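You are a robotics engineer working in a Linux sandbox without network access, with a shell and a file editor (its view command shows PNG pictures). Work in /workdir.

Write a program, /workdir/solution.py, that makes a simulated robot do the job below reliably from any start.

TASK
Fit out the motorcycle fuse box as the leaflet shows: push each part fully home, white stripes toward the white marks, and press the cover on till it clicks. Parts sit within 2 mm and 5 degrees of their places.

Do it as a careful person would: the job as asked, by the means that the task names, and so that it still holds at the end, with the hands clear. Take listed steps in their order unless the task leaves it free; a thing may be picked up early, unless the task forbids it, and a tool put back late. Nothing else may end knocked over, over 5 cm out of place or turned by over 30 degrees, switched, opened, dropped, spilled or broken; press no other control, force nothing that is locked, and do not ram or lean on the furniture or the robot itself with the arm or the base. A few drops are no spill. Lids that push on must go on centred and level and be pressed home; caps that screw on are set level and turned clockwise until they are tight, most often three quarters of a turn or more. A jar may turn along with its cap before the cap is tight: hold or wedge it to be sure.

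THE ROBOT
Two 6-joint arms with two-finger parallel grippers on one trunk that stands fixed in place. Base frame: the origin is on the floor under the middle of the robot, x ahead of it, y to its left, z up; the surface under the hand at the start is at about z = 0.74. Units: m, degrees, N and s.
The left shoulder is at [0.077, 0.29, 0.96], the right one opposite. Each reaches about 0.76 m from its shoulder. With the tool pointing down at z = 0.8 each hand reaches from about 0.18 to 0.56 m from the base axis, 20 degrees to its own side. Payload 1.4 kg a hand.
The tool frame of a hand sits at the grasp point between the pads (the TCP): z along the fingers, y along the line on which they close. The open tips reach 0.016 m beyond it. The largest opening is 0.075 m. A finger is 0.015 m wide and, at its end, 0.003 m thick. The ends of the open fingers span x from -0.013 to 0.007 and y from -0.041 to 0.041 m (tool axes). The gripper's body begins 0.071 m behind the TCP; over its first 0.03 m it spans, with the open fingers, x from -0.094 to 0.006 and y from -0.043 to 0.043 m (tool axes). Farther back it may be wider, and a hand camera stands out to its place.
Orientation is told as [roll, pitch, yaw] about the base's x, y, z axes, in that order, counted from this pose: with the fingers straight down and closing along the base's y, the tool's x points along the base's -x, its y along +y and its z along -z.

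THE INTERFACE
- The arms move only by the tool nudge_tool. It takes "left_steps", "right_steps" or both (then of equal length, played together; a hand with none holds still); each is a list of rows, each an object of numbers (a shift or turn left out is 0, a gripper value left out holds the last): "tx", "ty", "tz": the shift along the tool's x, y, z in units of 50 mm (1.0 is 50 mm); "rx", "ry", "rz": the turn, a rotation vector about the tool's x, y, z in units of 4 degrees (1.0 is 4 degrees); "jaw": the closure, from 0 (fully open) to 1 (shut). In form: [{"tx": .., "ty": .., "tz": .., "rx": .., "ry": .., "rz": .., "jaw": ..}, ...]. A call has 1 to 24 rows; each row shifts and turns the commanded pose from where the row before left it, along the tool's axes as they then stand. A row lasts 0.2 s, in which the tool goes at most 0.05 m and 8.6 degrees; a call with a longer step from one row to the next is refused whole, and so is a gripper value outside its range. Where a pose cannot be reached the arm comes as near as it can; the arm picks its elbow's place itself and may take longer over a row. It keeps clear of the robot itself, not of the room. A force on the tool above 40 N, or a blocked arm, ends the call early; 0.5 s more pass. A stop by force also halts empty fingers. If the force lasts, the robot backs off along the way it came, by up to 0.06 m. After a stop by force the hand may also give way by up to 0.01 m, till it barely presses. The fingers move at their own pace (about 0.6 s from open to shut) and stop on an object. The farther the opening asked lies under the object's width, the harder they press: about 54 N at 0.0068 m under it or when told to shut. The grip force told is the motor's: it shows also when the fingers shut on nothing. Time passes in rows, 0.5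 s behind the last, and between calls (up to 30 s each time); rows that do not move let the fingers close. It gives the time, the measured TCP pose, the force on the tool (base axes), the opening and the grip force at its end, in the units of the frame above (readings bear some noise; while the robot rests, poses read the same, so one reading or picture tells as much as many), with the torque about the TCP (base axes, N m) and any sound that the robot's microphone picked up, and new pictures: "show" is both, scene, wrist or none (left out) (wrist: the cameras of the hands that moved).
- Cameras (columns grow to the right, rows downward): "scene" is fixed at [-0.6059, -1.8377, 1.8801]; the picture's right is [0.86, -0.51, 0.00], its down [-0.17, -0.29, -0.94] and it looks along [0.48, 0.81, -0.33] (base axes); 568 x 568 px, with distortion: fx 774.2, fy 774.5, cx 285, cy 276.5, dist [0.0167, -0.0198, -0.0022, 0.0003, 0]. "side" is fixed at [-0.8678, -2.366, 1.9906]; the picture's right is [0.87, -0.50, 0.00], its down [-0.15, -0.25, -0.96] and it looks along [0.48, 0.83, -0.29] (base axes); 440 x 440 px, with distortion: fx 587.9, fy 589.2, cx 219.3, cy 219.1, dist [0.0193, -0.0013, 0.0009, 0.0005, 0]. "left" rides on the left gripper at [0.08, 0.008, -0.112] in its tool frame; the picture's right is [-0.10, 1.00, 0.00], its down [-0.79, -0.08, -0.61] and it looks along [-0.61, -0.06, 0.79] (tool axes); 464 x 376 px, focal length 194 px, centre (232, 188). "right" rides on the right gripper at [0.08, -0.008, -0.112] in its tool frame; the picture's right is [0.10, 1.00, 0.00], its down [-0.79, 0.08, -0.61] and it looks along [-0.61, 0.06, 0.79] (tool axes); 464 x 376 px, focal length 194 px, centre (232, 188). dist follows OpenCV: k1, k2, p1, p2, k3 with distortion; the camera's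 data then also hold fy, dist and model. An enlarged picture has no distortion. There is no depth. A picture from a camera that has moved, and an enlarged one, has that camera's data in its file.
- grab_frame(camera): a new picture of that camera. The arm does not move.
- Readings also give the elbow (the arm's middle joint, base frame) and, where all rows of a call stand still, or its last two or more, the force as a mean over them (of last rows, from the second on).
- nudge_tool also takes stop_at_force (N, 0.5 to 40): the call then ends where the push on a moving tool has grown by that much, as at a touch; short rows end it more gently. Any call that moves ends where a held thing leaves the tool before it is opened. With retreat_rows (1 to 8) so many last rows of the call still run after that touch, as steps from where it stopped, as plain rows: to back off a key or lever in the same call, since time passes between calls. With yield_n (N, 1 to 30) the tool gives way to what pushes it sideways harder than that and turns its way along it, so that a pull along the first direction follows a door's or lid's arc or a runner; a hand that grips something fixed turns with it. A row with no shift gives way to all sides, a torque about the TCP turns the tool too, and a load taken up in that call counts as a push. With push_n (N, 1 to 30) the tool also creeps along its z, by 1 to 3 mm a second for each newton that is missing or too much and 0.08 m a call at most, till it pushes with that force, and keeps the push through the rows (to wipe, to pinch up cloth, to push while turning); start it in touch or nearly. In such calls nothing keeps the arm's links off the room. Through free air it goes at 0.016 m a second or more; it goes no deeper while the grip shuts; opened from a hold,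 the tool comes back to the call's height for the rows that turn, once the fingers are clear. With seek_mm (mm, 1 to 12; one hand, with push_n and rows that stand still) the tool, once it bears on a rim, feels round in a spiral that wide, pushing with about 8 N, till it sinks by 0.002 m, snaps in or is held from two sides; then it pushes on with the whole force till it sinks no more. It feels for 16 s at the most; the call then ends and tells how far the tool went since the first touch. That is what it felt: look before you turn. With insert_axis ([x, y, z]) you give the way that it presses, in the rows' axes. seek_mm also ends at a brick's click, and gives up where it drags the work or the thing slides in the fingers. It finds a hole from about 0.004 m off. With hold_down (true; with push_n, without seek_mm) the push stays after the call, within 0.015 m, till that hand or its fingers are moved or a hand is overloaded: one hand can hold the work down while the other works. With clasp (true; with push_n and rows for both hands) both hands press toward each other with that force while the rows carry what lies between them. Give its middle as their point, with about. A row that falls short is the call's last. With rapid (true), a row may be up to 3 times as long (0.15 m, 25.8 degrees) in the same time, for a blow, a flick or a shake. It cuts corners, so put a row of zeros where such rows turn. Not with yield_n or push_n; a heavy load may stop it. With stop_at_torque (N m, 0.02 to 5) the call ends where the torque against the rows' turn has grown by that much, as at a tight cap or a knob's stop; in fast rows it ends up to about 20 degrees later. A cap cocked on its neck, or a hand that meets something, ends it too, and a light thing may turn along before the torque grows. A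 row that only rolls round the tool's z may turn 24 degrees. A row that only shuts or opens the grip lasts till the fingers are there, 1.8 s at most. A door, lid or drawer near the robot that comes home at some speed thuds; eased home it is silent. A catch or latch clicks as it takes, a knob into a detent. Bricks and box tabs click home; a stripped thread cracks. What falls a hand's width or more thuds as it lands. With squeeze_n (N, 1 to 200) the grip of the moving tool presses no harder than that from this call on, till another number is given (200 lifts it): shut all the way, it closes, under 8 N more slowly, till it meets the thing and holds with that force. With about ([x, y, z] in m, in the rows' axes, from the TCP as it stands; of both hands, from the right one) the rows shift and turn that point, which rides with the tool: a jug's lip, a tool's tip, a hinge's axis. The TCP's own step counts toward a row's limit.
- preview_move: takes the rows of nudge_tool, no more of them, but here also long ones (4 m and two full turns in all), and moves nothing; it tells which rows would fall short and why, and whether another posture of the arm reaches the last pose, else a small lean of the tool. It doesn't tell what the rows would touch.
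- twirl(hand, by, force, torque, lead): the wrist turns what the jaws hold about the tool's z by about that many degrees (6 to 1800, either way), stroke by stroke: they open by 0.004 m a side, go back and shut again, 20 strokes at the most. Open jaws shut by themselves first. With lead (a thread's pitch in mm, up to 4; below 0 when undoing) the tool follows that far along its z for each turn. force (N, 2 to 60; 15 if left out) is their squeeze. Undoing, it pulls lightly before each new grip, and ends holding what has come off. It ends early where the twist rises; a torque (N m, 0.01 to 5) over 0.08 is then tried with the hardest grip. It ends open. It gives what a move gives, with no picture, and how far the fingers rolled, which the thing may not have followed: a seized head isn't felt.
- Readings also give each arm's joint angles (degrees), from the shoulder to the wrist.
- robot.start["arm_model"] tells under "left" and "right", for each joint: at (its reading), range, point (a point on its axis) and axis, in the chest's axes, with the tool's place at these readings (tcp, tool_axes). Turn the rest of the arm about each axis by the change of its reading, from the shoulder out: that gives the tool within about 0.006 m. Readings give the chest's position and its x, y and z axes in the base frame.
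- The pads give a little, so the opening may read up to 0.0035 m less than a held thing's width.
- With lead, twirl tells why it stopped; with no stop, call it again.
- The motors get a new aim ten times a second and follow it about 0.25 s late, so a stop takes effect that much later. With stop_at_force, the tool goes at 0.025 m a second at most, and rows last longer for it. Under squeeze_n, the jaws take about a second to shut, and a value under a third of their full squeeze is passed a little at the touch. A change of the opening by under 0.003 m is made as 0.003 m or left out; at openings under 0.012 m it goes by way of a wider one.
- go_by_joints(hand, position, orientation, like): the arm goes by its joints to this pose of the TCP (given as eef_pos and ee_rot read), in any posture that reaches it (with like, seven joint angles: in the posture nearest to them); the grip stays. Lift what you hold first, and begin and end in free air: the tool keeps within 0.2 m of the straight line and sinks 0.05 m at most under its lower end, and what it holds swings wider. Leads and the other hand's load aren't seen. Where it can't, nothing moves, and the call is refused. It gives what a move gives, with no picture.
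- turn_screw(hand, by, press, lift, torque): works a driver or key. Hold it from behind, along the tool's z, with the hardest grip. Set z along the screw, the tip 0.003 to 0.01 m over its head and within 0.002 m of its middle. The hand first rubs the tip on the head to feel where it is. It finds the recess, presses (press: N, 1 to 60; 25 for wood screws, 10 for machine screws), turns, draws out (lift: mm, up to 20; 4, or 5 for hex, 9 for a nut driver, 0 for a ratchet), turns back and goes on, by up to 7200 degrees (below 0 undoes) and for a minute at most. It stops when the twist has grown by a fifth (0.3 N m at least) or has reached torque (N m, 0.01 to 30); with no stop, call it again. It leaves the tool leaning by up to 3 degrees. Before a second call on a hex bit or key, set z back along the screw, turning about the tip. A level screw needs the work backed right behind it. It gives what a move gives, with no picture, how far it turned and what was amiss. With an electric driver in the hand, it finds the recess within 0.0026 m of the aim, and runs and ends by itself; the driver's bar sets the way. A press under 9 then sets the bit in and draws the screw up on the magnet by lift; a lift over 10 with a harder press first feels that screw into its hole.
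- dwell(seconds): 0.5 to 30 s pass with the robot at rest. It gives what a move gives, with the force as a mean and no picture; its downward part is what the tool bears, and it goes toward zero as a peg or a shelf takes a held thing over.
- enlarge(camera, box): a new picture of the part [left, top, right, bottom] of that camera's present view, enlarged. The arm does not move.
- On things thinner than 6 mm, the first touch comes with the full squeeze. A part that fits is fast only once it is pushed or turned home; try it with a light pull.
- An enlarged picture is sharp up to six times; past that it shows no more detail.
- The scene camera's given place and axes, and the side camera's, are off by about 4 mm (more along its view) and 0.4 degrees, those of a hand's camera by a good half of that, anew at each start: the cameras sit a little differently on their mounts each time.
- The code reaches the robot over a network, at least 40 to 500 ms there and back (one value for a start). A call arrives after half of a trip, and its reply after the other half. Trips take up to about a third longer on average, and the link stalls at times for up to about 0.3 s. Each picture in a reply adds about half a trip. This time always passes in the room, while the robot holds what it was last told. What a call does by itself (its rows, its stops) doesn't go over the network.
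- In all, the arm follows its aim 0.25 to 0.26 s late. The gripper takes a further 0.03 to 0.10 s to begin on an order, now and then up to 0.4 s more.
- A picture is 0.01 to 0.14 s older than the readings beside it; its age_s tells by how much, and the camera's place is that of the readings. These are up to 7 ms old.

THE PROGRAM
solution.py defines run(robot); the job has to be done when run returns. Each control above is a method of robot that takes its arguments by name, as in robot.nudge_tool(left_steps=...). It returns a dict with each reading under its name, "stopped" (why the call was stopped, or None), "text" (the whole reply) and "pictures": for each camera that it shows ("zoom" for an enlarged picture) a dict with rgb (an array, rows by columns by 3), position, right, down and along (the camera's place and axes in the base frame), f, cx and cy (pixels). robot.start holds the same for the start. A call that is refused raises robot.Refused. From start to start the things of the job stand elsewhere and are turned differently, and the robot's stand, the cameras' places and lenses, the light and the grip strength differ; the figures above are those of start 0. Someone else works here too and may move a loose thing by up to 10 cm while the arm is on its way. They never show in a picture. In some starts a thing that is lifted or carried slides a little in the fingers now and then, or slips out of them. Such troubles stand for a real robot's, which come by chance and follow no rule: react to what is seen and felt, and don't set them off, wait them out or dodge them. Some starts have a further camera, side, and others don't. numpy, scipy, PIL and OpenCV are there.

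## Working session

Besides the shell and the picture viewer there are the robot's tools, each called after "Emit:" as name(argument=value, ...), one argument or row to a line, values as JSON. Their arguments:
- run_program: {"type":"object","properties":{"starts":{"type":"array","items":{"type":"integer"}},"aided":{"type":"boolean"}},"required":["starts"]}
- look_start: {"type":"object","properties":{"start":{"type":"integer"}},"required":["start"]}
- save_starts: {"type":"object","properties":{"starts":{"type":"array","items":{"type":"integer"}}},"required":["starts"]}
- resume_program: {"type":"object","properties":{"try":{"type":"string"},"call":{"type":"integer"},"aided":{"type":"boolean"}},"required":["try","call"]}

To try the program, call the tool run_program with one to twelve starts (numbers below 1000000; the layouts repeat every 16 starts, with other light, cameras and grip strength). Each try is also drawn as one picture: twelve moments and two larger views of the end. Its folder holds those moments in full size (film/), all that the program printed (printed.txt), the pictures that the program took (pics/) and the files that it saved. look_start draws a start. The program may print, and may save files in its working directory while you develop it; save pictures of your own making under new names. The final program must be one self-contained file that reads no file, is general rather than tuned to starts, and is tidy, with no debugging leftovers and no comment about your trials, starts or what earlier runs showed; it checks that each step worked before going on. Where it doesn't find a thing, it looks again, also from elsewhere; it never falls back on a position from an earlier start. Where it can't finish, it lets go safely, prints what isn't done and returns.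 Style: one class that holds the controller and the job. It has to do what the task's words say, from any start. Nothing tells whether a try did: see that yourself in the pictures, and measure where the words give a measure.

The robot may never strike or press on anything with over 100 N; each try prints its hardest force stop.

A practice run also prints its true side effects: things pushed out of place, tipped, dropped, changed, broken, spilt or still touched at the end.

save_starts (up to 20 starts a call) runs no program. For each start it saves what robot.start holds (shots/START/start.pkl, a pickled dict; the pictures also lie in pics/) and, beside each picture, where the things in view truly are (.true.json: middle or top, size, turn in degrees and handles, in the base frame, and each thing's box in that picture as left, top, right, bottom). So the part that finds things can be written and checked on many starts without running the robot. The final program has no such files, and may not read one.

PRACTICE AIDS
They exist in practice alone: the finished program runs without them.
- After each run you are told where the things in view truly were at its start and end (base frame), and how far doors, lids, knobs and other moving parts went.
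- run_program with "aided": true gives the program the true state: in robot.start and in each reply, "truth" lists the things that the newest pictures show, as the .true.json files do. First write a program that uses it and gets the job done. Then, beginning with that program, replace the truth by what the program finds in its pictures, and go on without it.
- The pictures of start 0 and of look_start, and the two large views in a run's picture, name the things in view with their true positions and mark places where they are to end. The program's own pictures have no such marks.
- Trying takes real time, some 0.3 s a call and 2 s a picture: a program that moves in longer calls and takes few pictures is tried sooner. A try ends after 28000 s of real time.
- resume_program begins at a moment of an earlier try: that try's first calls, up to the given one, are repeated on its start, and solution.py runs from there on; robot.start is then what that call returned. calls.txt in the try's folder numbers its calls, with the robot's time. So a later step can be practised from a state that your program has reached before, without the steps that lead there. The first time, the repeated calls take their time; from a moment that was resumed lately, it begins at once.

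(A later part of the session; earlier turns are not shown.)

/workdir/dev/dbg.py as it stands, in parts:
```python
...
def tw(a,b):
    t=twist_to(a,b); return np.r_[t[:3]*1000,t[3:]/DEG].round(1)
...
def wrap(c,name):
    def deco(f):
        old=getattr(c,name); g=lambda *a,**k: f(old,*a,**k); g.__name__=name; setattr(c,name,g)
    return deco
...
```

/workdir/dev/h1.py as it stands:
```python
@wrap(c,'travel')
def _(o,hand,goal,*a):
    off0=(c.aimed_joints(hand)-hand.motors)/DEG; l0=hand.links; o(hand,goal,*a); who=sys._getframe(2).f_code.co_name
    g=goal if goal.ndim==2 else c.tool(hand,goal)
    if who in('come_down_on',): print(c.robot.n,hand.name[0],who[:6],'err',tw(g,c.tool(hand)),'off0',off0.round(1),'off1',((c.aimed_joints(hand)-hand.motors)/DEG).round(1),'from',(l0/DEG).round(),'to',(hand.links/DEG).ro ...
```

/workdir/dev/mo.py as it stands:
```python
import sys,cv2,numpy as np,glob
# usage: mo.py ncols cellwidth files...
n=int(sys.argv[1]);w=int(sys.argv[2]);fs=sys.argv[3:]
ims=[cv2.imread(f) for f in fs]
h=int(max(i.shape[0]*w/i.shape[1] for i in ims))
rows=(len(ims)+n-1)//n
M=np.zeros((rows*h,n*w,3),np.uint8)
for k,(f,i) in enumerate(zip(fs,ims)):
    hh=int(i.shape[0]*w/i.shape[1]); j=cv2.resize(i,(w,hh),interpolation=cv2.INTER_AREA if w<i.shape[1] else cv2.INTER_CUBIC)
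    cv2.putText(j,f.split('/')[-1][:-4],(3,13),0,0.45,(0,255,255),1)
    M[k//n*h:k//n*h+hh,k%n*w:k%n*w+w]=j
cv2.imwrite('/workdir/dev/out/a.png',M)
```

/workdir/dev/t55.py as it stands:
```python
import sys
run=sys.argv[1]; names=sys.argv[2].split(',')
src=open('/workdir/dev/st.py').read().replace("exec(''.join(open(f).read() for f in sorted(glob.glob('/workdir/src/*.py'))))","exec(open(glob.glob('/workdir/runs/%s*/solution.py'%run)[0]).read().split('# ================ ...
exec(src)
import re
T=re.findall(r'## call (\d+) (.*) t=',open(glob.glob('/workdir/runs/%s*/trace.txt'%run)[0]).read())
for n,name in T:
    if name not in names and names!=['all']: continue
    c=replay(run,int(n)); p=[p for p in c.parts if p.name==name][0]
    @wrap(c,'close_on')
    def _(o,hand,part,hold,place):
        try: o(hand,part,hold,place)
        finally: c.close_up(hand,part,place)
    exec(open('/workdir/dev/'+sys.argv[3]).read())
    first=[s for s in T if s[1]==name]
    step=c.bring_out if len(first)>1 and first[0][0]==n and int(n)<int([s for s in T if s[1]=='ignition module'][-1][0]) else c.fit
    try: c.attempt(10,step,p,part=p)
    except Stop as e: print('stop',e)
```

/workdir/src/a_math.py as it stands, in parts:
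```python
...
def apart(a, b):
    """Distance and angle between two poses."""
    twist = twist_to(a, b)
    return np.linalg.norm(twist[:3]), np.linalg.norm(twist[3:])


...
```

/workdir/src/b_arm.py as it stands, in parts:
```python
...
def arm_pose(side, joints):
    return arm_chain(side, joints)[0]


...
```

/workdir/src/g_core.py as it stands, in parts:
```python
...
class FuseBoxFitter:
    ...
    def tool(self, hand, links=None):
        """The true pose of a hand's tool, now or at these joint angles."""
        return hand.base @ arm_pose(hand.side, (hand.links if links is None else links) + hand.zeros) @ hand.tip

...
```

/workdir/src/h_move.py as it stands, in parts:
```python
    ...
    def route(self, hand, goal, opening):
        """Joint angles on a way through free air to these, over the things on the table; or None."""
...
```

```bash
cd /workdir; sed -i 's/^run=sys.argv\[1\]/RUN=sys.argv[1]/; s/%run)/%RUN)/g; s/replay(run,/replay(RUN,/' dev/t55.py; export OMP_NUM_THREADS=1; (timeout 550 python3 dev/t55.py 036_start126 "first relay,second relay" h1.py 2>&1 | tail -20) ; grep '##' runs/036_start126/trace.txt
```

```text
## call 170 fan relay t=249 cpu=39
## call 201 ignition module t=301 cpu=47
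## call 288 diode t=428 cpu=64
## call 345 start relay t=517 cpu=78
## call 467 lights relay t=711 cpu=101
## call 706 fan relay t=1070 cpu=144
## call 780 flasher t=1167 cpu=152
## call 845 red fuse t=1262 cpu=162
## call 945 green fuse t=1414 cpu=175
## call 1046 blue fuse t=1565 cpu=189
## call 1142 orange fuse t=1715 cpu=205
## call 1235 yellow fuse t=1853 cpu=216
## call 1305 purple fuse t=1949 cpu=224
## call 1393 cover t=2085 cpu=237
## end t=2201 cpu=246
```

```bash
cd /workdir; export OMP_NUM_THREADS=1; (timeout 550 python3 dev/t55.py 036_start126 "fan relay,start relay,lights relay" h1.py 2>&1 | tail -20) & (timeout 550 python3 dev/t55.py 036_start127 "fan relay,start relay,lights relay" h1.py > dev/out/o127.txt 2>&1 ); wait; tail -20 dev/out/o127.txt; grep -n -B12 -A6 'TROUBLE' runs/036_start126/trace.txt | cut -c1-200 | head -90
```

```text
177 r come_d err [-0.3 0 1.4 0.2 0.2 -0.1] off0 [0 0 0 -0.7 0.5 0.4] off1 [0 0.2 0 -0.8 0.4 -0.7] from [19 54 -29 28 10 29] to [23 73 -45 11 12 -10] [-3.97 -1.68 0.56]
354 r come_d err [-36.1 -47.7 13.3 8.4 9 -2.7] off0 [-6.1 -14.8 25 -17.3 9.3 -1.9] off1 [0.8 -3.4 4.5 -12.4 -2.4 3.4] from [-29 16 -17 77 -12 1] to [31 46 -7 58 13 42] [-0.27 0.22 0.58]
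start relay: the part is not where it was
376 r come_d err [-20.9 -41.3 -4.1 8 10.9 -3] off0 [-6.6 -10.6 19.5 -15.6 10.5 -2.5] off1 [0.5 -5.1 5.2 -11.6 -1.6 3.1] from [-34 2 8 68 -1 1] to [28 61 -30 69 13 45] [-2.14 -0.76 0.68]
start relay: the part is not where it was
396 r come_d err [-33 -53 -15.1 6.7 12.3 -0.3] off0 [-6.5 -10.7 20.1 -15.9 10.3 -2.4] off1 [0.7 -2.7 3.9 -11.8 -4.7 2.1] from [-34 3 6 69 -1 1] to [37 43 -3 41 -8 48] [-1.96 -1.31 0.1]
474 r come_d err [4.2 10.6 -12.2 4 0.1 -0.2] off0 [0.2 -5.9 10.3 -16 2.2 4.4] off1 [0.3 -8.4 11.8 -15 -1 2.1] from [-6 53 -16 24 27 66] to [10 70 -46 34 13 -14] [-4.58 -0.52 3.19]
lights relay: the part is not where it was
497 r come_d err [7.1 -7.6 -4.9 -3.9 0.7 -0.5] off0 [0.4 -4.3 3.6 -9.1 -3.8 0.6] off1 [0.2 -7.8 11 -16 0.3 3.7] from [29 64 -35 40 -22 -91] to [6 68 -41 23 26 -31] [-0.1 -0.31 1.1]
534 r come_d err [-35.1 -48.7 11.8 8.2 11.1 -2.6] off0 [-6.6 -10.7 19.5 -15.7 10.3 -2.7] off1 [1.1 -2.3 4.2 -13.3 -2.6 3.8] from [-34 1 11 67 -1 1] to [33 39 6 53 14 58] [-1.28 -0.11 0.4]
lights relay: the part is not where it was
554 r come_d err [-2.5 1.6 3 -0.3 0.2 0.2] off0 [0.4 0 -0.9 1 -0.5 -0.1] off1 [0 0.7 -0.8 0.3 0.4 0.4] from [-35 5 6 70 0 -1] to [36 60 -27 71 19 56] [-2.42 -1.38 0.45]
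lights relay: the part is not where it was
lights relay: stopped in row 6 (left hand): the held thing left the tool; the comman
626 r come_d err [1.1 0.9 2.2 0.1 -0.2 0.2] off0 [0.4 -0.2 -0.3 0.2 0.2 0.2] off1 [0.4 0.3 -0.1 0.8 -0.8 0.3] from [-7 41 -7 44 1 -54] to [-16 62 -39 70 1 36] [-3.27 1.08 0.07]
710 r come_d err [-4.2 -2.1 -1.8 -0.1 -0.4 -0.2] off0 [0.5 -0.9 2.4 -1.7 0.3 0.5] off1 [0.4 -0.3 0.5 0.6 -0.3 0.1] from [11 68 -45 43 48 47] to [31 34 13 46 1 86] [1.3 1.06 -0.98]
474 r come_d err [-5.4 -2.6 -3.2 0.7 0.4 -0.1] off0 [0.3 -2.2 4.7 -1.8 0.3 -0.2] off1 [0.7 -1.4 2.6 -1.4 0.3 0.6] from [26 62 -34 24 -22 14] to [26 37 7 35 -7 29] [2.08 0.25 -0.51]
544 r come_d err [2.3 -5 0.6 -0.3 0.5 -0.3] off0 [-0.3 -0.6 1.7 0.4 -0.5 -1.7] off1 [0.1 -3 7 -2.9 -0.4 -1.4] from [-13 56 -22 15 19 55] to [0 78 -60 23 -10 8] [-4.52 0.01 0.29]
567 r come_d err [0.3 -3.7 -1.4 -0.2 0.2 0.5] off0 [0.1 -1.1 1.9 0.1 0 -0.8] off1 [0.4 -0.9 2 -0.7 -0.6 0.4] from [10 35 20 47 54 -103] to [24 29 22 40 -1 98] [-1.11 -0.69 0.41]
638 r come_d err [4.6 2.8 0.6 0 0 -0.4] off0 [0.3 -0.7 1.5 -0.8 -0.8 0.2] off1 [-0.1 -2.5 5.8 -2 0.7 -1.2] from [-4 44 -1 4 -15 89] to [-11 79 -59 20 23 -20] [-4.69 0.84 0.71]
663 l come_d err [-13.2 12.9 -6 -1.1 3.2 0.5] off0 [1.3 -2.2 3.4 -2.6 -2.5 0.5] off1 [-0.1 -0.3 -0.4 -1.8 0.5 -0.4] from [35 4 6 70 0 0] to [-47 29 23 40 -4 72] [-0.1 -0.07 0.54]
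fan relay: the part is not where it was
678 l come_d err [-6.2 3.8 -2.5 1.1 0.2 -0.4] off0 [-0.5 -1.6 1.6 -2.1 0 -0.9] off1 [-0.3 -1.4 0.5 -2.9 -0.9 -1.8] from [-50 38 -2 70 -5 96] to [-22 35 21 41 -27 -80] [1.06 -0.35 -1.01]
fan relay: it does not go down
752 l come_d err [0.5 15.1 -10.9 -0.3 4 0.7] off0 [1.8 -2.3 3.7 -3 -3 1.4] off1 [0.2 -0.2 -0.3 -1.7 1.6 0.6] from [35 5 5 70 0 0] to [-67 59 -18 46 30 99] [-0.99 0.98 1.74]
fan relay: the part is not where it was
772 l come_d err [1.3 19.1 -11 -0.3 3.8 0.9] off0 [1.7 -2.2 4 -3.2 -2.9 1.2] off1 [-0.2 0.4 -1.4 -1.1 1.6 0.5] from [35 5 5 70 0 0] to [-68 57 -14 42 30 102] [-0.85 2.47 2.05]
fan relay: the part is not where it was
794 l come_d err [3 14 -10.5 -0.6 4.3 0.6] off0 [1.8 -2.4 3.8 -3 -3.1 1.1] off1 [0 1.1 -2.8 0.1 2 -0.1] from [35 5 5 70 0 0] to [-70 69 -38 59 30 94] [-0.4 0.78 1.09]
fan relay: the part is not where it was
814 l come_d err [5.1 13.3 -11.3 0.1 3.7 1.1] off0 [2.2 -1.9 3.3 -2.6 -3.2 1.8] off1 [0.4 -0.1 -0.5 -1.2 1.1 1.1] from [35 4 6 69 0 0] to [-71 70 -40 59 30 95] [-1.29 2.64 2.6]
fan relay: the part is not where it was
831 r come_d err [3.5 0.3 3.5 -0.1 -0.2 -0.7] off0 [0.1 -1.6 2.5 -0.7 0.6 0.1] off1 [0.4 -1.7 3.6 -0.7 0.5 -1.1] from [19 29 13 58 -13 77] to [20 63 -24 87 5 7] [-2.09 -0.86 0.41]
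20-## call 170 fan relay t=249 cpu=39
21-> pick_up @175 fan relay right c[-0.3 0 0.9] z[0.8 0.6 0.3] a310 p[ -1 -10   9] 2.3 [673 -17 753]
22-  d020 track s0.78 n190 [0.3 3.2 1.4 0.5 0 0.5]
23-  d021 track s0.69 n110 [-1 -0.4 -0.9 1.7 -0.9 0.4]
24-  settle [0.6 -0.3 6.6]R [2.5 0.7 3.9] [-0.6 -1.3 -1.7] [1.7 -0.5 2.5] [0.1 -1.2 -0.8] [0.4 -0.8 0.1]
25-  settle [0.2 -0.8 -1.3]
26-  d022 shut at [0 1.3 -0.8 0.1 0.3 0.1] [-4 -2 2] 40.3
27-> lay_down @189 right [364 -67 754]
28-  d023 find fan relay [355 -55] s0.90 e83 s0.66 e40 s0.64 e33 n184 up [0 -1 0] z-2 True 6s
29-## call 201 ignition module t=301 cpu=47
30-> pick_up @201 ignition module right c[0 -1 0] z[-1 0 0.1] a102 p[18  0  3] 2.3 [422 -381 752]
31-  d024 track s0.02 n278 [0 0.2 0 0 0 0.1]
32:!! TROUBLE @204 ignition module the part is not where it was fit/fetch/pick_up/come_down_on/track
33-  d025 find ignition module [454 -467] s0.93 e110 s0.75 e62 s0.76 e60 n229 up [1 0 0] z1 True 5s
34-> pick_up @212 ignition module right c[0 -1 0] z[-1 0 0] a128 p[17  0  5] 2.4 [433 -462 753]
35-  d026 track s0.95 n279 [-1.3 -0.6 0.4 0 0.3 -0.3]
36-  d027 track s0.94 n278 [0.2 0.2 -0.6 0 -0.1 0.1]
37-  settle [1.3 -0.2 6.6] [1.4 -1.1 2.2] [-0.8 -0.1 0.2]
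38-  settle [0.5 -0.5 0.2]
--
112-  bear 18 [-11 -3 19] [-0.1 -2.4 2.9 -1.8 -0.8]
113-  bear 22 [-13 -4 24] [-1.4 -3 -0.1 -2.5 -0.5]
114-  call 339  ['right hand out of reach, approached as far as the arm can: row 2 (row 2: the arm would meet the other arm; short by 0.004 m and 1.0 degrees)', 'heard: snap'] [-4 -2 19] 19.0
115-  bear 3 [1 0 1] [-0.9 -0.6 0.6 -1.7 -0.3]
116-  d063 place_o s0.95 n62 [0.8 0.2 0.2 -1.1 -0.3 0.5]
117-  d064 place_o s0.92 n45 [-0.4 0 0.2 0.2 0.2 -0.1]
118-  over [0 0.1 0.5 -0.9 0 0.4]
119-> seat diode HOME ['heard: snap']
120-## call 345 start relay t=517 cpu=78
121-> pick_up @350 start relay right c[1 0 0] z[0 1 0] a514 p[ 0 -2 15] 1.7 [400 18 754]
122-  d065 track s0.99 n72 [-1.2 -0.6 -0.6 0.1 0.5 -0.3]
123-  d066 track s0.07 n197 [0.3 3 0 -0.3 0 0.4]
124:!! TROUBLE @357 start relay the part is not where it was fit/fetch/pick_up/come_down_on/track
125-  d067 find start relay [422 24] s0.87 e60 s0.70 e39 s0.63 e26 n142 up [0 -1 0] z-1 True 4s
126-> pick_up @371 start relay right c[1 0 0] z[0 1 0] a384 p[ 0 -2  8] 1.6 [430 16 753]
127-  d068 track s0.96 n152 [2.4 0.8 1 0.6 0.4 -0.1]
128-  d069 track s0.11 n201 [-0.2 0.9 0.7 0.1 0.5 3.2]
129:!! TROUBLE @379 start relay the part is not where it was fit/fetch/pick_up/come_down_on/track
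130-  d070 find start relay [427 40] s0.93 e74 s0.72 e40 s0.71 e37 n154 up [0 -1 0] z0 True 6s
131-> pick_up @392 start relay right c[1 0 0] z[0 0.9 -0.5] a108 p[  0 -19   8] 2.2 [441 39 754]
132-  d071 track s0.84 n213 [-0.3 -1.8 -0.4 0.1 0 -0.5]
133-  d072 track s0.67 n178 [-1.3 2.4 0.8 0 -0.3 0.2]
134-  settle [-3.6 0.8 5.2]R [-2.5 -0.6 0.3] [0.8 2 -0.5] [-0.1 0.8 -1.7]
135-  settle [-0.5 0.2 0.5]
--
166-  bear 18 [-1 0 18] [0.2 -0.5 4.2 -0.1 -0.4]
167-  call 462  ['heard: snap'] [-3 1 18] 27.0
168-  bear 22 [-3 1 18] [-0.6 -0.2 0.8 0.1 -0.1]
169-  bear 3 [-4 2 0] [1.4 -1.1 3.4 0.1 -0.1]
170-  d090 place_o s0.61 n138 [1.1 0 -2.6 1.4 3.4 0.1]
171-  d091 place_o s0.99 n159 [-0.6 0.1 2.9 -0.8 -2.9 -0.2]
172-  over [-0.2 0.2 0.2 0.9 1.4 0.1]
173-> seat start relay HOME ['heard: snap']
174-## call 467 lights relay t=711 cpu=101
175-> pick_up @472 lights relay right c[1 0 0] z[0 0.8 -0.6] a335 p[ 0 -3 24] 0.6 [662 -155 755]
176-  d092 track s0.59 n144 [5.3 5.6 0 0.5 -0.9 8.6]
177-  d093 track s0.16 n163 [0.7 0.3 0.8 -0.3 0.1 1.8]
178:!! TROUBLE @477 lights relay the part is not where it was fit/fetch/move/pick_up/come_down_on/track
179-  d094 review s0.23 n115 [-5.3 -2.6 -1.9 -1.2 -1.6 0.7]
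180-  d095 find relay holder [537 -244] s0.68 e41 s0.35 e-17 n181 up [0 0 1] z-0 True 1s
181-  d096 find relay holder [537 -244] s0.70 e54 s0.49 e7 n220 up [0 0 1] z-1 True 1s
182-  d097 find relay holder [537 -244] s0.82 e83 s0.52 e15 n223 up [0 0 1] z-4 True 1s
183-  d098 find lights relay [685 -153] s0.91 e73 s0.79 e57 s0.74 e48 n159 up [0 -1 0] z-0 True 1s
184-> pick_up @495 lights relay right c[1 0 0] z[0 0.6 -0.8] a252 p[  0 -11  21] 1.0 [678 -151 754]
--
186-  d100 track s0.90 n154 [0.5 -1 1.8 0.1 -0.5 -0.2]
187-  settle [-7.5 -0.5 1.2] [2.9 0.5 4.4] [-3 0 -4.6] [3.3 0.2 4.4] [-1.9 -0.3 -2.7] [-1.2 -0.6 -1.7]
188-  settle [-2.6 -0.9 -0.7] [0.3 -0.8 -1.2]
189-  d101 shut at [-0.7 1.2 0.3 -0.5 0.1 0.7] [-1 0 1] 27.2
190-  d102 check_g s0.89 n125 [0 1 0.9 0.5 0.4 -1]
191-> lay_down @512 right [367 26 754]
192-  d103 review s0.35 n43 [-5.2 0.7 -3.6 -0.2 -0.9 0.5]
193-  d104 find lights relay [356 33] s0.85 e72 s0.72 e42 s0.67 e38 n180 up [0 -1 0] z-1 True 3s
194-> pick_up @530 lights relay right c[1 0 0] z[0 1 0] a515 p[ 0 -2 15] 1.9 [356 18 754]
195-  d105 track s0.94 n175 [-0.6 -0.8 0.2 0.4 0.9 -0.4]
196-  call 536 stop_at=20 touch  [0 -7 19] 42.0
197-  d106 track s0.29 n178 [-2.7 4.6 -0.6 -0.1 0.6 0.6]
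198:!! TROUBLE @537 lights relay the part is not where it was fit/fetch/pick_up/come_down_on/track
199-  d107 find lights relay [346 33] s0.86 e59 s0.69 e38 s0.57 e20 n143 up [0 -1 0] z-1 True 1s
200-> pick_up @549 lights relay right c[1 0 0] z[0 0.9 0.4] a523 p[ 0 -3 17] 1.8 [357 28 753]
201-  d108 track s0.94 n217 [0.8 -0.2 1.4 -0.3 0.5 0.2]
202-  d109 track s0.90 n216 [-0.5 1.1 -0.2 -0.1 0 0.2]
203-  settle [3.4 1.2 4.3] [0.7 -0.6 -0.6]
204-  d110 shut at [0.2 0.7 1 0.9 -0.1 -0.3] [6 0 11] 27.1
205-  d111 check_g s0.84 n151 [-2.5 1.1 -0.7 0.2 0.2 -0.2]
206-> hand_over @565 right c[1 0 0] z[0 0.9 0.4] a514 p[ 0 -3 16] -> c[0 1 0] z[0.5 0 -0.9] a117 p[-6  0 32] 1.6
207-  d112 check_g s0.84 n151 [0.3 -0.7 -0.4 0 -0.4 -0.3]
208-  d113 track s0.53 n143 [0.8 1.9 0.3 -0.2 -0.1 0.3]
209:!! TROUBLE @572 lights relay the part is not where it was fit/carry_on/hand_over/track
210-  d114 check_g s0.81 n151 [-0.4 0.5 0 0.1 0 0.1]
```

```bash
cd /workdir; cat > dev/h2.py <<'E'
@wrap(c,'follow')
def _(o,hand,route,opening):
    f=lambda: tw(arm_pose(hand.side,hand.motors+hand.wound),hand.aim)
    a=f(); d=apart(c.tool(hand),c.tool(hand,route[-1]))[0]; o(hand,route,opening); e=tw(c.tool(hand,route[-1]),c.tool(hand)); b=f()
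    n=np.linalg.norm
    print('F',c.robot.n,hand.name[0],*['%.1f'%v for v in (n(a[:3]),n(a[3:]),d*1000,n(e[:3]),n(e[3:]),n(b[:3]),n(b[3:]))],*a,flush=True)
E
export OMP_NUM_THREADS=1; (timeout 560 python3 dev/t55.py 036_start127 all h2.py > dev/out/o127.txt 2>&1 ) & (timeout 560 python3 dev/t55.py 036_start122 all h2.py > dev/out/o122.txt 2>&1 ); wait; for f in 127 122; do for h in l r; do echo $f $h; grep "^F [0-9]* $h" dev/out/o$f.txt | awk '{printf "%s:%s/%s>%s ", $2,$4,$5,$7} END{print ""}'; done; done
```

```text
127 l
163:1.3/0.2>2.2 166:4.1/0.2>5.0 182:2.6/1.1>4.0 185:3.1/0.2>4.2 188:2.8/0.5>1.2 230:4.8/0.4>1.2 245:3.8/1.0>4.9 281:46.0/5.3>17.1 290:14.5/3.8>16.2 295:5.6/2.5>1.3 316:7.4/2.2>21.0 330:11.4/2.8>9.9 384:19.2/2.8>7.3 387:5.6/2.8>3.8 399:8.7/2.8>9.7 418:7.8/2.2>23.4 422:7.8/2.7>16.7 470:19.2/2.6>16.7 472:7.6/2.6>2.8 490:8.4/2.3>14.3 504:11.4/2.5>6.2 539:16.3/3.2>12.1 585:5.2/2.4>18.5 599:14.4/2.9>3.2 631:17.7/2.7>15.2 636:8.2/2.5>1.6 663:7.9/2.1>19.4 671:9.9/2.7>1.6 674:6.7/2.9>2.1 678:6.2/3.0>7.7 690:11.1/2.8>9.6 732:18.2/3.0>4.6 739:14.4/2.8>19.0 744:8.7/2.7>1.3 752:8.7/2.5>18.6 759:10.8/2.4>17.1 764:9.6/2.7>0.4 772:9.9/2.3>22.1 781:9.4/1.9>15.8 786:8.1/2.3>1.1 794:9.0/2.6>17.8 801:9.9/2.7>14.2 806:8.8/2.6>1.5 814:9.2/2.4>18.2 821:10.0/2.3>15.0 826:8.4/2.4>1.1 849:8.9/2.4>21.1 864:10.9/2.9>13.3 907:16.2/2.9>10.9 923:6.7/2.6>7.8 939:11.2/2.3>14.1 944:8.6/2.2>18.1 968:14.6/2.8>4.4 974:7.3/2.8>4.8 990:10.6/3.0>4.7 996:8.6/2.6>4.1 999:4.6/2.9>10.6 1018:8.7/2.7>19.7 1035:9.6/2.2>2.6 1086:13.3/2.7>9.5 1089:5.8/2.5>1.6 1103:6.6/2.6>12.0 1111:9.1/2.6>5.0 1114:4.9/2.6>10.2 1135:8.1/2.8>22.9 1150:12.4/2.5>6.2 1187:13.9/2.8>2.5 1192:13.5/2.5>4.1 1204:16.1/3.0>7.1 1212:9.9/2.5>7.7 1215:9.3/2.7>2.4 1219:6.3/2.3>4.2 1230:8.7/2.6>2.4 1245:7.0/2.7>14.4 1249:8.9/2.6>20.4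 1293:11.3/2.7>8.6 1299:12.2/2.7>3.1 1316:14.4/2.8>2.5 1322:8.9/2.5>3.6 1326:6.6/2.5>2.9 1342:10.8/2.6>3.3 1359:6.7/2.5>11.1 1363:5.8/2.5>16.5 1402:17.9/2.8>10.5 1407:3.1/2.7>3.5 1419:8.2/2.7>2.5 1440:7.2/2.7>14.7 1444:10.3/2.5>17.8 1482:15.4/2.7>4.0 1485:12.4/2.7>0.5 1498:13.3/2.9>4.1 1520:10.2/2.9>15.0 1524:8.4/2.5>17.0 1546:16.3/2.6>13.9 1554:6.9/2.2>19.5 1563:9.5/2.2>16.0 1568:8.4/2.3>0.5 1579:8.9/2.3>21.7 1593:11.5/2.7>12.7 1600:11.1/2.8>10.9 1610:5.4/2.6>7.8 1621:12.4/2.6>2.6 1645:11.9/2.4>3.9 
127 r
190:4.1/0.5>12.2 203:2.4/0.7>7.9 209:1.0/0.2>2.0 212:1.7/0.3>2.1 215:2.3/0.5>2.5 227:1.1/0.2>4.7 243:1.8/0.3>4.3 292:1.9/0.2>5.9 297:5.9/0.7>1.8 300:9.1/1.2>3.8 313:8.0/1.0>5.7 328:12.7/1.1>14.0 403:5.5/0.9>18.4 420:13.0/1.0>6.1 474:12.0/1.0>6.8 487:9.5/0.6>4.8 502:10.1/0.8>7.0 506:3.6/1.1>10.1 541:10.2/0.6>6.3 544:6.7/1.0>5.5 560:7.0/0.9>12.2 567:9.1/0.8>4.0 582:9.6/1.0>3.8 597:7.6/0.9>9.6 601:4.8/0.8>11.8 633:7.5/0.7>4.8 638:8.9/1.1>5.4 653:8.0/0.7>21.5 661:9.1/0.8>9.3 692:3.5/0.8>10.3 729:9.0/0.8>19.4 741:3.7/0.8>10.2 746:6.8/0.9>4.6 749:9.5/0.9>8.7 761:3.3/0.9>8.3 766:9.0/0.8>5.2 769:7.9/0.9>8.3 783:4.3/1.0>6.6 788:9.1/1.0>4.7 791:6.7/0.8>7.5 803:5.5/1.0>5.8 808:9.4/0.6>5.2 811:9.4/1.1>9.8 823:5.0/0.9>11.7 828:10.1/0.8>4.1 831:10.9/0.8>5.0 846:9.9/0.9>9.7 862:7.4/0.9>12.6 866:5.7/1.2>15.9 905:9.0/0.5>13.2 921:6.5/0.9>1.8 926:5.2/0.8>8.6 942:6.9/0.9>6.5 966:8.6/1.2>15.3 971:5.9/0.9>2.5 1002:5.1/0.9>17.3 1015:9.4/1.2>6.7 1033:9.4/1.1>11.6 1037:6.3/0.7>15.8 1084:5.9/0.7>9.3 1117:4.8/0.5>17.8 1132:10.0/1.2>6.5 1148:8.6/0.7>6.4 1152:2.4/0.8>8.9 1185:9.0/0.6>15.1 1190:5.7/0.7>1.2 1233:6.1/0.7>16.1 1247:10.8/1.1>5.0 1291:9.1/1.2>16.8 1296:4.5/0.9>1.5 1345:4.4/0.9>14.8 1361:12.2/0.9>7.6 1400:9.8/1.3>15.9 1405:4.2/0.7>1.2 1423:4.2/0.7>10.3 1442:13.3/1.2>7.4 1480:8.7/1.4>10.9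 1502:3.9/0.7>11.4 1522:10.8/1.0>8.5 1548:10.1/0.6>7.1 1551:5.5/0.6>7.7 1565:1.3/0.7>13.0 1570:11.9/0.9>6.7 1573:7.8/0.8>2.1 1576:7.9/0.5>10.9 1602:3.3/1.0>10.8 1605:6.9/0.8>3.7 1608:8.6/1.0>8.9 1623:3.7/0.7>11.3 1647:6.9/0.3>5.8 
122 l
250:2.6/0.5>1.0 253:2.7/0.3>2.5 265:1.3/0.1>3.8 273:4.6/1.0>5.8 283:4.2/0.3>6.5 286:5.1/0.4>4.1 307:1.3/1.1>3.7 310:4.0/0.3>6.2 317:3.1/0.2>8.2 321:3.9/0.4>5.3 340:4.0/1.3>6.9 343:1.4/0.6>2.8 346:2.0/0.2>2.4 367:2.4/1.0>4.5 370:2.8/0.2>6.1 373:1.1/0.4>7.4 392:2.5/1.1>0.8 416:2.1/0.2>6.2 430:3.9/0.4>3.3 446:5.6/0.1>3.8 450:4.2/0.6>7.5 485:1.7/0.4>7.2 492:2.8/0.3>4.0 495:6.3/0.4>6.1 518:2.0/0.2>3.1 569:3.6/0.8>4.0 602:2.3/0.2>7.1 618:2.1/0.9>0.9 646:6.5/0.4>2.1 664:3.5/0.1>3.2 668:4.9/0.5>6.6 704:6.5/0.6>1.3 738:3.6/0.5>4.0 758:2.8/0.3>8.6 886:5.2/1.0>9.4 888:5.8/0.5>0.5 911:6.1/0.9>5.7 923:5.9/0.7>3.3 951:6.7/0.6>2.1 968:4.9/0.4>2.9 973:2.3/0.5>4.2 1022:7.1/0.9>5.0 1026:2.9/0.4>6.9 1040:7.7/0.2>7.1 1057:5.5/0.5>5.6 1062:4.1/0.5>2.9 1099:4.7/0.5>4.5 1102:4.2/0.4>4.7 1113:6.4/0.3>1.4 1135:5.7/1.0>5.8 1154:5.2/0.4>2.9 1166:4.2/0.4>5.4 1188:5.9/0.4>5.9 1193:7.1/0.7>5.9 1217:9.6/0.5>3.5 1220:4.9/0.7>8.3 1233:5.5/0.5>0.9 1249:5.0/0.5>3.1 1255:6.4/0.5>6.9 1290:10.7/0.9>5.3 1294:5.6/0.5>5.5 1324:3.1/0.4>4.2 1339:6.4/0.8>5.0 1355:4.6/0.2>2.0 1360:2.5/0.4>5.0 1392:8.8/0.7>3.6 1395:5.8/0.4>3.0 1411:4.3/0.5>3.8 1419:6.9/0.7>5.4 1426:6.2/0.2>3.7 1438:5.6/0.9>4.8 1457:6.6/0.6>4.5 1462:5.5/0.5>7.7 1484:7.9/0.4>7.6 1487:5.9/0.3>3.4 1499:3.8/0.3>3.3 1505:6.6/0.4>1.8 1509:7.3/0.4>3.1 1522:6.3/0.4>3.5 1543:6.0/0.4>3.2 1548:1.8/0.6>4.0 1581:7.5/0.7>4.4 1584:4.8/0.2>3.5 1601:4.0/0.8>7.1 1620:5.2/0.3>5.0 1625:3.1/0.6>2.2 1650:3.7/0.8>5.5 1668:5.1/0.2>6.9 
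122 r
275:2.9/0.6>3.6 278:3.6/0.1>2.6 281:2.1/0.3>3.9 312:4.7/0.3>5.5 315:4.9/0.2>1.3 394:1.9/0.6>5.0 407:4.6/0.4>7.0 413:2.7/0.4>4.3 433:3.7/0.8>4.6 448:3.4/0.6>3.0 487:2.1/0.5>3.5 490:3.0/0.5>2.2 498:1.1/0.3>6.1 515:2.9/0.8>4.0 571:3.9/0.3>3.9 574:5.3/0.4>3.2 589:5.5/0.7>8.7 597:2.3/0.3>1.2 600:2.6/0.2>3.1 622:3.0/0.6>5.3 644:2.5/0.4>5.0 650:2.5/0.3>1.7 666:3.4/0.7>2.6 706:2.4/0.5>6.0 709:2.2/0.6>5.5 715:2.6/0.6>2.9 718:3.5/0.6>5.7 721:2.2/0.7>6.4 724:6.3/0.5>3.2 735:2.8/0.4>8.4 756:3.7/0.3>7.4 760:2.4/0.4>3.6 890:5.9/0.5>3.4 901:3.5/0.2>3.8 909:3.2/0.3>4.5 927:2.0/0.5>9.2 949:3.8/0.5>7.5 955:3.0/0.4>8.7 971:4.4/0.4>5.1 1024:3.6/0.6>5.2 1044:3.1/0.3>6.5 1060:4.4/0.4>6.2 1097:6.1/0.9>7.6 1117:5.2/0.6>7.1 1137:5.8/0.5>2.1 1145:8.6/0.3>9.1 1148:7.9/0.5>3.3 1152:7.0/0.7>6.3 1170:7.4/0.3>6.3 1190:10.3/0.6>2.9 1215:6.0/0.9>7.5 1237:7.3/0.2>8.9 1252:6.1/0.6>6.6 1288:7.1/0.8>7.2 1297:7.2/0.3>6.5 1311:6.1/0.6>2.3 1319:5.3/1.0>1.7 1322:6.2/0.2>5.4 1342:9.8/0.9>6.2 1357:6.6/0.1>2.3 1390:5.7/0.4>5.6 1421:8.0/0.5>7.8 1424:8.5/0.2>4.6 1442:9.2/0.5>5.1 1460:8.2/0.9>6.9 1482:8.5/0.5>7.8 1526:9.5/0.5>10.1 1545:10.8/0.8>1.1 1579:5.9/0.7>6.0 1604:7.8/0.5>10.5 1622:6.9/0.6>8.1 1652:9.2/0.1>0.9 1665:7.4/0.5>5.0 
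```

```bash
cd /workdir; grep -n '^[A-Z_]* = ' src/d_model.py src/f_grasp.py src/e_*.py | cut -c1-170; for s in 113 117 122 124; do echo "== $s"; grep -B9 'TROUBLE.*missed' runs/036_start$s/trace.txt | cut -c1-230 | head -24; done
```

```text
src/d_model.py:8:TABLE = 0.74
src/d_model.py:9:SOCKET_TOP = 34
src/d_model.py:10:STRIP_X = -42
src/d_model.py:11:KEYED = ("module", "relay", "flasher")
src/d_model.py:12:FUSE_COLOURS = ("red", "green", "blue", "orange", "yellow", "purple")
src/d_model.py:15:CONTRAST = {paint: np.array(steps, np.float32).reshape(-1, 3).T for paint, steps in {
src/d_model.py:23:BLADES = {"module": [(2, y, True) for y in (17, 9, 1, -16)],
src/d_model.py:30:LEAFLET = [("ignition module", "module", "blue", 62, 40), ("diode", "diode", "brown", 62, -50),
src/d_model.py:93:LOW_AIR = shape([block((100, 1300), (-900, 900), (-100, 25))]), pose(None, TABLE * EZ)
src/f_grasp.py:5:PAD = np.array([(7, 15), (-4, 15), (-16.5, 0), (-25, -13), (7, -13)]) * MM      # a finger's inner face: tool x, z
src/f_grasp.py:6:PAD_SIDES = ConvexHull(PAD).equations
src/f_grasp.py:7:TIPS = np.array([(7, 15.8), (-3.9, 15.8), (-16.6, 0), (-27, -13), (7.5, -13)]) * MM
src/f_grasp.py:8:HAND_MARGINS = np.array([0, 0, 1, 1, 2.5, 2.5, 4, 5, 5, 5]) * MM                # for each solid of a gripper
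src/f_grasp.py:11:LEAST_SUPPORT = {"can": 0.52, "slate": 0.8}                                      # of a fit, for a thing to count as found
src/f_grasp.py:12:SQUEEZE = {"cover": 18}                                                         # N; other parts take the full squeeze
src/f_grasp.py:13:PUSHES = (14, 18, 22, 26, 30, 34, 38, 48)                                       # N, step by step
src/f_grasp.py:14:TURNS = Rotation.random(1500, 0).as_matrix()
src/f_grasp.py:97:TOUCHES = touches()
src/e_edge.py:4:CLOSING_IN = (8, 6, 4, 3, 2, 2)     # how many pixels away edges are sought, round by round
src/e_edge.py:5:FEW_EDGES = 25                      # a shape with no more outline points than this is as good as hidden
src/e_edge.py:7:ROLLS = {"relay": ((90, 180, 270), 10), "module": ((180,), 10), "flasher": (range(-72, 73, 8), 4)}
src/e_paint.py:5:GREY = np.array([0.917, 0.974, 1.12])
src/e_paint.py:7:COLOURS = {"table": (1, 1, 1), "grey": GREY, "red": (1.21, 0.43, 0.45), "green": (0.51, 1.17, 0.79),
src/e_paint.py:11:GREYS = {"black": (0, 0.68), "slate": (0.58, 0.98), "clear": (0.8, 1.3), "can": (0, 9)}
== 113
  d235 check_g s0.84 n128 [1.5 0.1 -0.9 -0.9 -0.1 0]
> hand_over @973 left c[1 0 0] z[0 1 0] a31 p[ -2 -13   0] -> c[0 -1 0] z[-0.4 0 -0.9] a70 p[ 2  0 21] 2.1
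  d236 check_g s0.87 n129 [1.2 -1.1 -0.4 -0.6 -0.2 0.2]
  d237 track s0.73 n75 [3.6 0.8 3.3 3.3 0 -0.1]
  d238 track s0.83 n67 [-0.9 0.6 -0.6 -4 0 0.5]
  settle [1.3 -0.6 7.8] [0.9 1.9 3.1] [0.4 1.9 2.1] [-0.3 2.3 1.8]
  settle [-0.1 -0.4 7.1] [-0.3 1.7 2.2] [-0.1 1.7 1.6] [0.3 1 1.3]
  call 992  ["right hand out of reach, approached as far as the arm can: row 1 (row 1: the arm can't take that pose from this posture; short by 0.0 m and 3.0 degree"] [-1 -3 3] 12.8
  d239 shut at [0 -3.6 4.8 0.6 -0.6 -0.2] [-1 -2 6] 12.8
!! TROUBLE @993 yellow fuse the fingers missed the part fit/carry_on/hand_over/close_on
== 117
  d216 shut at [-0.2 0.3 0 0 -0.3 0.2] [-1 1 0] 17.9
  d217 check_g s0.88 n108 [0.6 -0.3 -0.1 0.1 -0.4 0.7]
> hand_over @964 left c[-1 0 0] z[0 -1 0] a12 p[-1 16  6] -> c[0 1 0] z[0.4 0 -0.9] a70 p[-4  0 21] 3.1
  d218 check_g s0.89 n108 [-1.4 -0.2 -0.7 -0.6 -0.1 0.2]
  d219 track s0.81 n84 [1.7 0.2 2 0.7 -0.4 -0.5]
  d220 track s0.71 n85 [0 0.8 0.2 1.3 -0.9 -0.4]
  settle [-5.5 -7.2 3.4]R [-1 -1.3 -2.6] [-1 -1.2 -2.5] [-1 -1.1 -2.3]
  settle [-4.2 -6.6 3.2]R [-1.9 -1 -1.4] [-1.1 -0.2 -0.7] [-1 -0.1 -0.9]
  d221 shut at [-3.9 -0.1 6.3 -1.8 0.1 -0.7] [-4 -9 2] 13.0
!! TROUBLE @983 blue fuse the fingers missed the part fit/carry_on/hand_over/close_on
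== 122
  d105 shut at [-1.2 1.1 -0.3 0.4 0.4 0.4] [1 0 10] 27.2
  d106 check_g s0.85 n144 [-0.6 -0.1 -0.5 0.1 -0.2 0]
> hand_over @616 left c[1 0 0] z[0 1 0] a461 p[ 0 -2 11] -> c[0 1 0] z[0.5 0 -0.9] a117 p[-6  0 32] 1.6
  d107 check_g s0.88 n144 [-0.3 -0.2 0 0 0.1 0]
  d108 track s0.81 n115 [-0.5 4.2 -0.1 0.7 -0.3 0.6]
  d109 track s0.71 n156 [0.5 -0.5 1.7 0 -0.1 -0.1]
  settle [-4.6 -11.1 5.1]R [-0.7 -5.1 -4.2]R [-1.2 -3.7 -3.7]R [-1 -2.9 -4.1]
  settle [-4.4 -8.5 4.5]R [-1.5 -1.7 -3.5] [-2.3 -0.6 -2.8] [-2 -0.5 -2.6]
  d110 shut at [-2.6 1.2 8.5 3.1 -0.8 0.8] [-7 -11 2] 36.0
!! TROUBLE @636 start relay the fingers missed the part fit/carry_on/hand_over/close_on
--
  d187 shut at [-0.4 1.1 -0.8 0 0.3 0.1] [1 -1 11] 27.2
  d188 check_g s0.85 n138 [0.3 0.9 -0.6 0.1 0.3 0.3]
> hand_over @921 left c[1 0 0] z[0 1 0] a533 p[-1 -1 14] -> c[0 1 0] z[0.4 0 -0.9] a123 p[-4  0 32] 1.4
  d189 check_g s0.91 n138 [-0.4 -0.3 0 -0.1 0.4 -0.1]
  d190 track s0.82 n105 [-0.5 2.4 1.4 0.7 -0.6 0.2]
  d191 track s0.72 n130 [0 0 0.2 0.1 0 -0.1]
  settle [-5.6 -10.5 3.5]R [-2.5 -5.3 -3.8]R [-2.2 -4 -4.1]R [-2.4 -1.8 -4.5]
  settle [-6.3 -6.9 3.3]R [-1.2 -3.4 -2.9] [-1.3 -3.2 -2.7] [-1.4 -3 -2.7]
  d192 shut at [-2.5 3 7.5 2.8 0 0.4] [-8 -13 4] 36.0
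!! TROUBLE @941 fan relay the fingers missed the part fit/carry_on/hand_over/close_on
== 124
  d100 track s0.18 n238 [4.4 4.2 5.8 1.4 -2.6 2.7]
!! TROUBLE @477 fan relay the part is not where it was fit/fetch/pick_up/come_down_on/track
  d101 find fan relay [772 -285] s0.90 e86 s0.79 e68 s0.72 e53 n191 up [0 -1 0] z2 True 4s
> pick_up @486 fan relay right c[-1 0 0.2] z[0.1 0.6 0.8] a29 p[ -4 -16 -11] 3.9 [757 -287 756]
  d102 track s0.89 n239 [0.5 0.6 -0.2 0.1 -0.4 0.6]
  d103 track s0.72 n234 [-0.3 1 0.3 0 0.1 0]
  settle [-1.1 -1.1 6] [1.2 -1.1 -0.5] [1.1 1 -0.7] [1 0.9 1.2]
  settle [-0.4 0.7 -3.2] [-0.2 0.7 -2.4] [-0.7 -0.1 -1.9] [-1 -0.3 0.2]
  d104 shut at [0.4 -0.2 -1 -0.7 0 -0.3] [4 0 -2] 40.0
!! TROUBLE @501 fan relay the fingers missed the part fit/fetch/move/pick_up/close_on
--
  d181 shut at [-1.2 -1.6 1.9 0.1 -0.4 0.1] [0 2 6] 18.3
  d182 check_g s0.89 n114 [0.3 0.4 -0.3 0.1 0.3 -1.6]
> hand_over @1261 left c[-1 0 0] z[0 -1 0] a54 p[ 0 13  4] -> c[0 1 0] z[0.2 0 -1] a78 p[-2  0 21] 2.7
  d183 check_g s0.90 n115 [0.3 0.7 -0.4 0.4 -0.3 -0.1]
  d184 track s0.84 n83 [-0.3 -1.8 -0.5 0.6 -0.3 0]
  d185 track s0.92 n72 [0.3 0.7 0.4 0.2 -0.1 0.2]
  settle [-1.3 -2.5 4.4] [-0.8 0.1 0.4]
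  settle [-0.8 -2.4 4.5]R [-1.6 0 0.8] [-2.1 0.8 0.4] [-0.9 -0.4 0.3]
  d186 shut at [-1.8 0.7 4.3 -0.3 0.6 -0.4] [-2 -3 4] 13.0
!! TROUBLE @1278 blue fuse the fingers missed the part fit/carry_on/hand_over/close_on
```

```bash
cd /workdir; R=runs/036_start122; python3 dev/mo.py 3 560 $R/d108* $R/d109* $R/d110* $R/d190* $R/d191* $R/d192*; sed -n 1,60p src/f_grasp.py
```

```text
# ---------------------------------------------------------------- ways to hold a part

PAD = np.array([(7, 15), (-4, 15), (-16.5, 0), (-25, -13), (7, -13)]) * MM      # a finger's inner face: tool x, z
PAD_SIDES = ConvexHull(PAD).equations
TIPS = np.array([(7, 15.8), (-3.9, 15.8), (-16.6, 0), (-27, -13), (7.5, -13)]) * MM
HAND_MARGINS = np.array([0, 0, 1, 1, 2.5, 2.5, 4, 5, 5, 5]) * MM                # for each solid of a gripper
RISE, NEAR = 0.04, 0.016                                                        # heights of the looks on an approach
HANDING, UNPLANNED = 0.8, 12.0                                                  # costs of steps in a plan
LEAST_SUPPORT = {"can": 0.52, "slate": 0.8}                                      # of a fit, for a thing to count as found
SQUEEZE = {"cover": 18}                                                         # N; other parts take the full squeeze
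PUSHES = (14, 18, 22, 26, 30, 34, 38, 48)                                       # N, step by step
TURNS = Rotation.random(1500, 0).as_matrix()


def new_part(name, kind, paint, x=0, y=0):
    body = part_shape(kind, paint)
    points = np.vstack([p.points for p in body.solids if p.paint not in ("metal", "white")])
    return Record(name=name, kind=kind, paint=paint, shape=body, body=points, pose=None, last_seen=None,
                  home=False, presses=0, moves=0, handings=0, misses=0, seat_holds={},
                  middle=(points.min(axis=0) + points.max(axis=0)) / 2, length=-body.corners[:, 2].min(),
                  seat=pose(None, np.array([x, y, SOCKET_TOP]) * MM))


def hold_at(part, place, width):
    """A hold with the tool at this pose in the part's frame: how much of the pads bears on the part, and where."""
    points = part.body
    plane = place[:3, [0, 2]]
    face = cv2.convexHull(((points - place[:3, 3]) @ plane / MM).astype(np.float32))
    area, patch = cv2.intersectConvexConvex(face, (PAD / MM).astype(np.float32))
    spot = place[:3, 3] + plane @ patch[:, 0].mean(axis=0) * MM - part.middle if area > 0 else np.zeros(3)
    return Record(pose=place, width=width, area=area, spot=spot, askew=False, seating={}, onward={})


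def holds(part, closings, floor, toward, tilts):
    """Holds that close along these axes, tilted from pointing toward, with the fingers above a (normal, height)."""
    points, middle, found = part.body, part.middle, {}
    for closing in closings:
        span = (part.shape.corners if abs(closing[2]) > 0.3 else points) @ closing
        centre = middle + closing * ((span.max() + span.min()) / 2 - middle @ closing)
        straight = unit(toward - closing * (toward @ closing))
        rise = unit(floor[0] - closing * (floor[0] @ closing))
        aside = np.cross(closing, straight)
        for way, tilt in itertools.product((1, -1), tilts):
            rotation = frame(way * closing, turn(closing * tilt * DEG) @ straight)
            tips = TIPS @ rotation[:, [0, 2]].T
            lowest = (tips @ floor[0]).min() - abs(closing @ floor[0]) * (np.ptp(span) / 2 + 8 * MM)
            wide, deep = np.ptp(points @ aside), np.ptp(points @ straight)
            for across, depth in itertools.product((0, 0.14, -0.14, 0.28, -0.28, 0.42, -0.42), (1, 0.67, 0.45)):
                position = centre + aside * (across * wide - tips[:2].mean(axis=0) @ aside)
                position = position + straight * (min(depth * deep, depth * 0.03) - deep / 2 - (tips @ straight).max())
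                position = position + rise * max(0, floor[1] - lowest - position @ floor[0]) / (rise @ floor[0])
                key = (*closing, way, tilt, *np.round(position / (1.5 * MM)))
                if key not in found:
                    found[key] = hold_at(part, pose(rotation, position), np.ptp(span))
    return [hold for hold in found.values() if hold.area > 15]


def seats_of(part):
```

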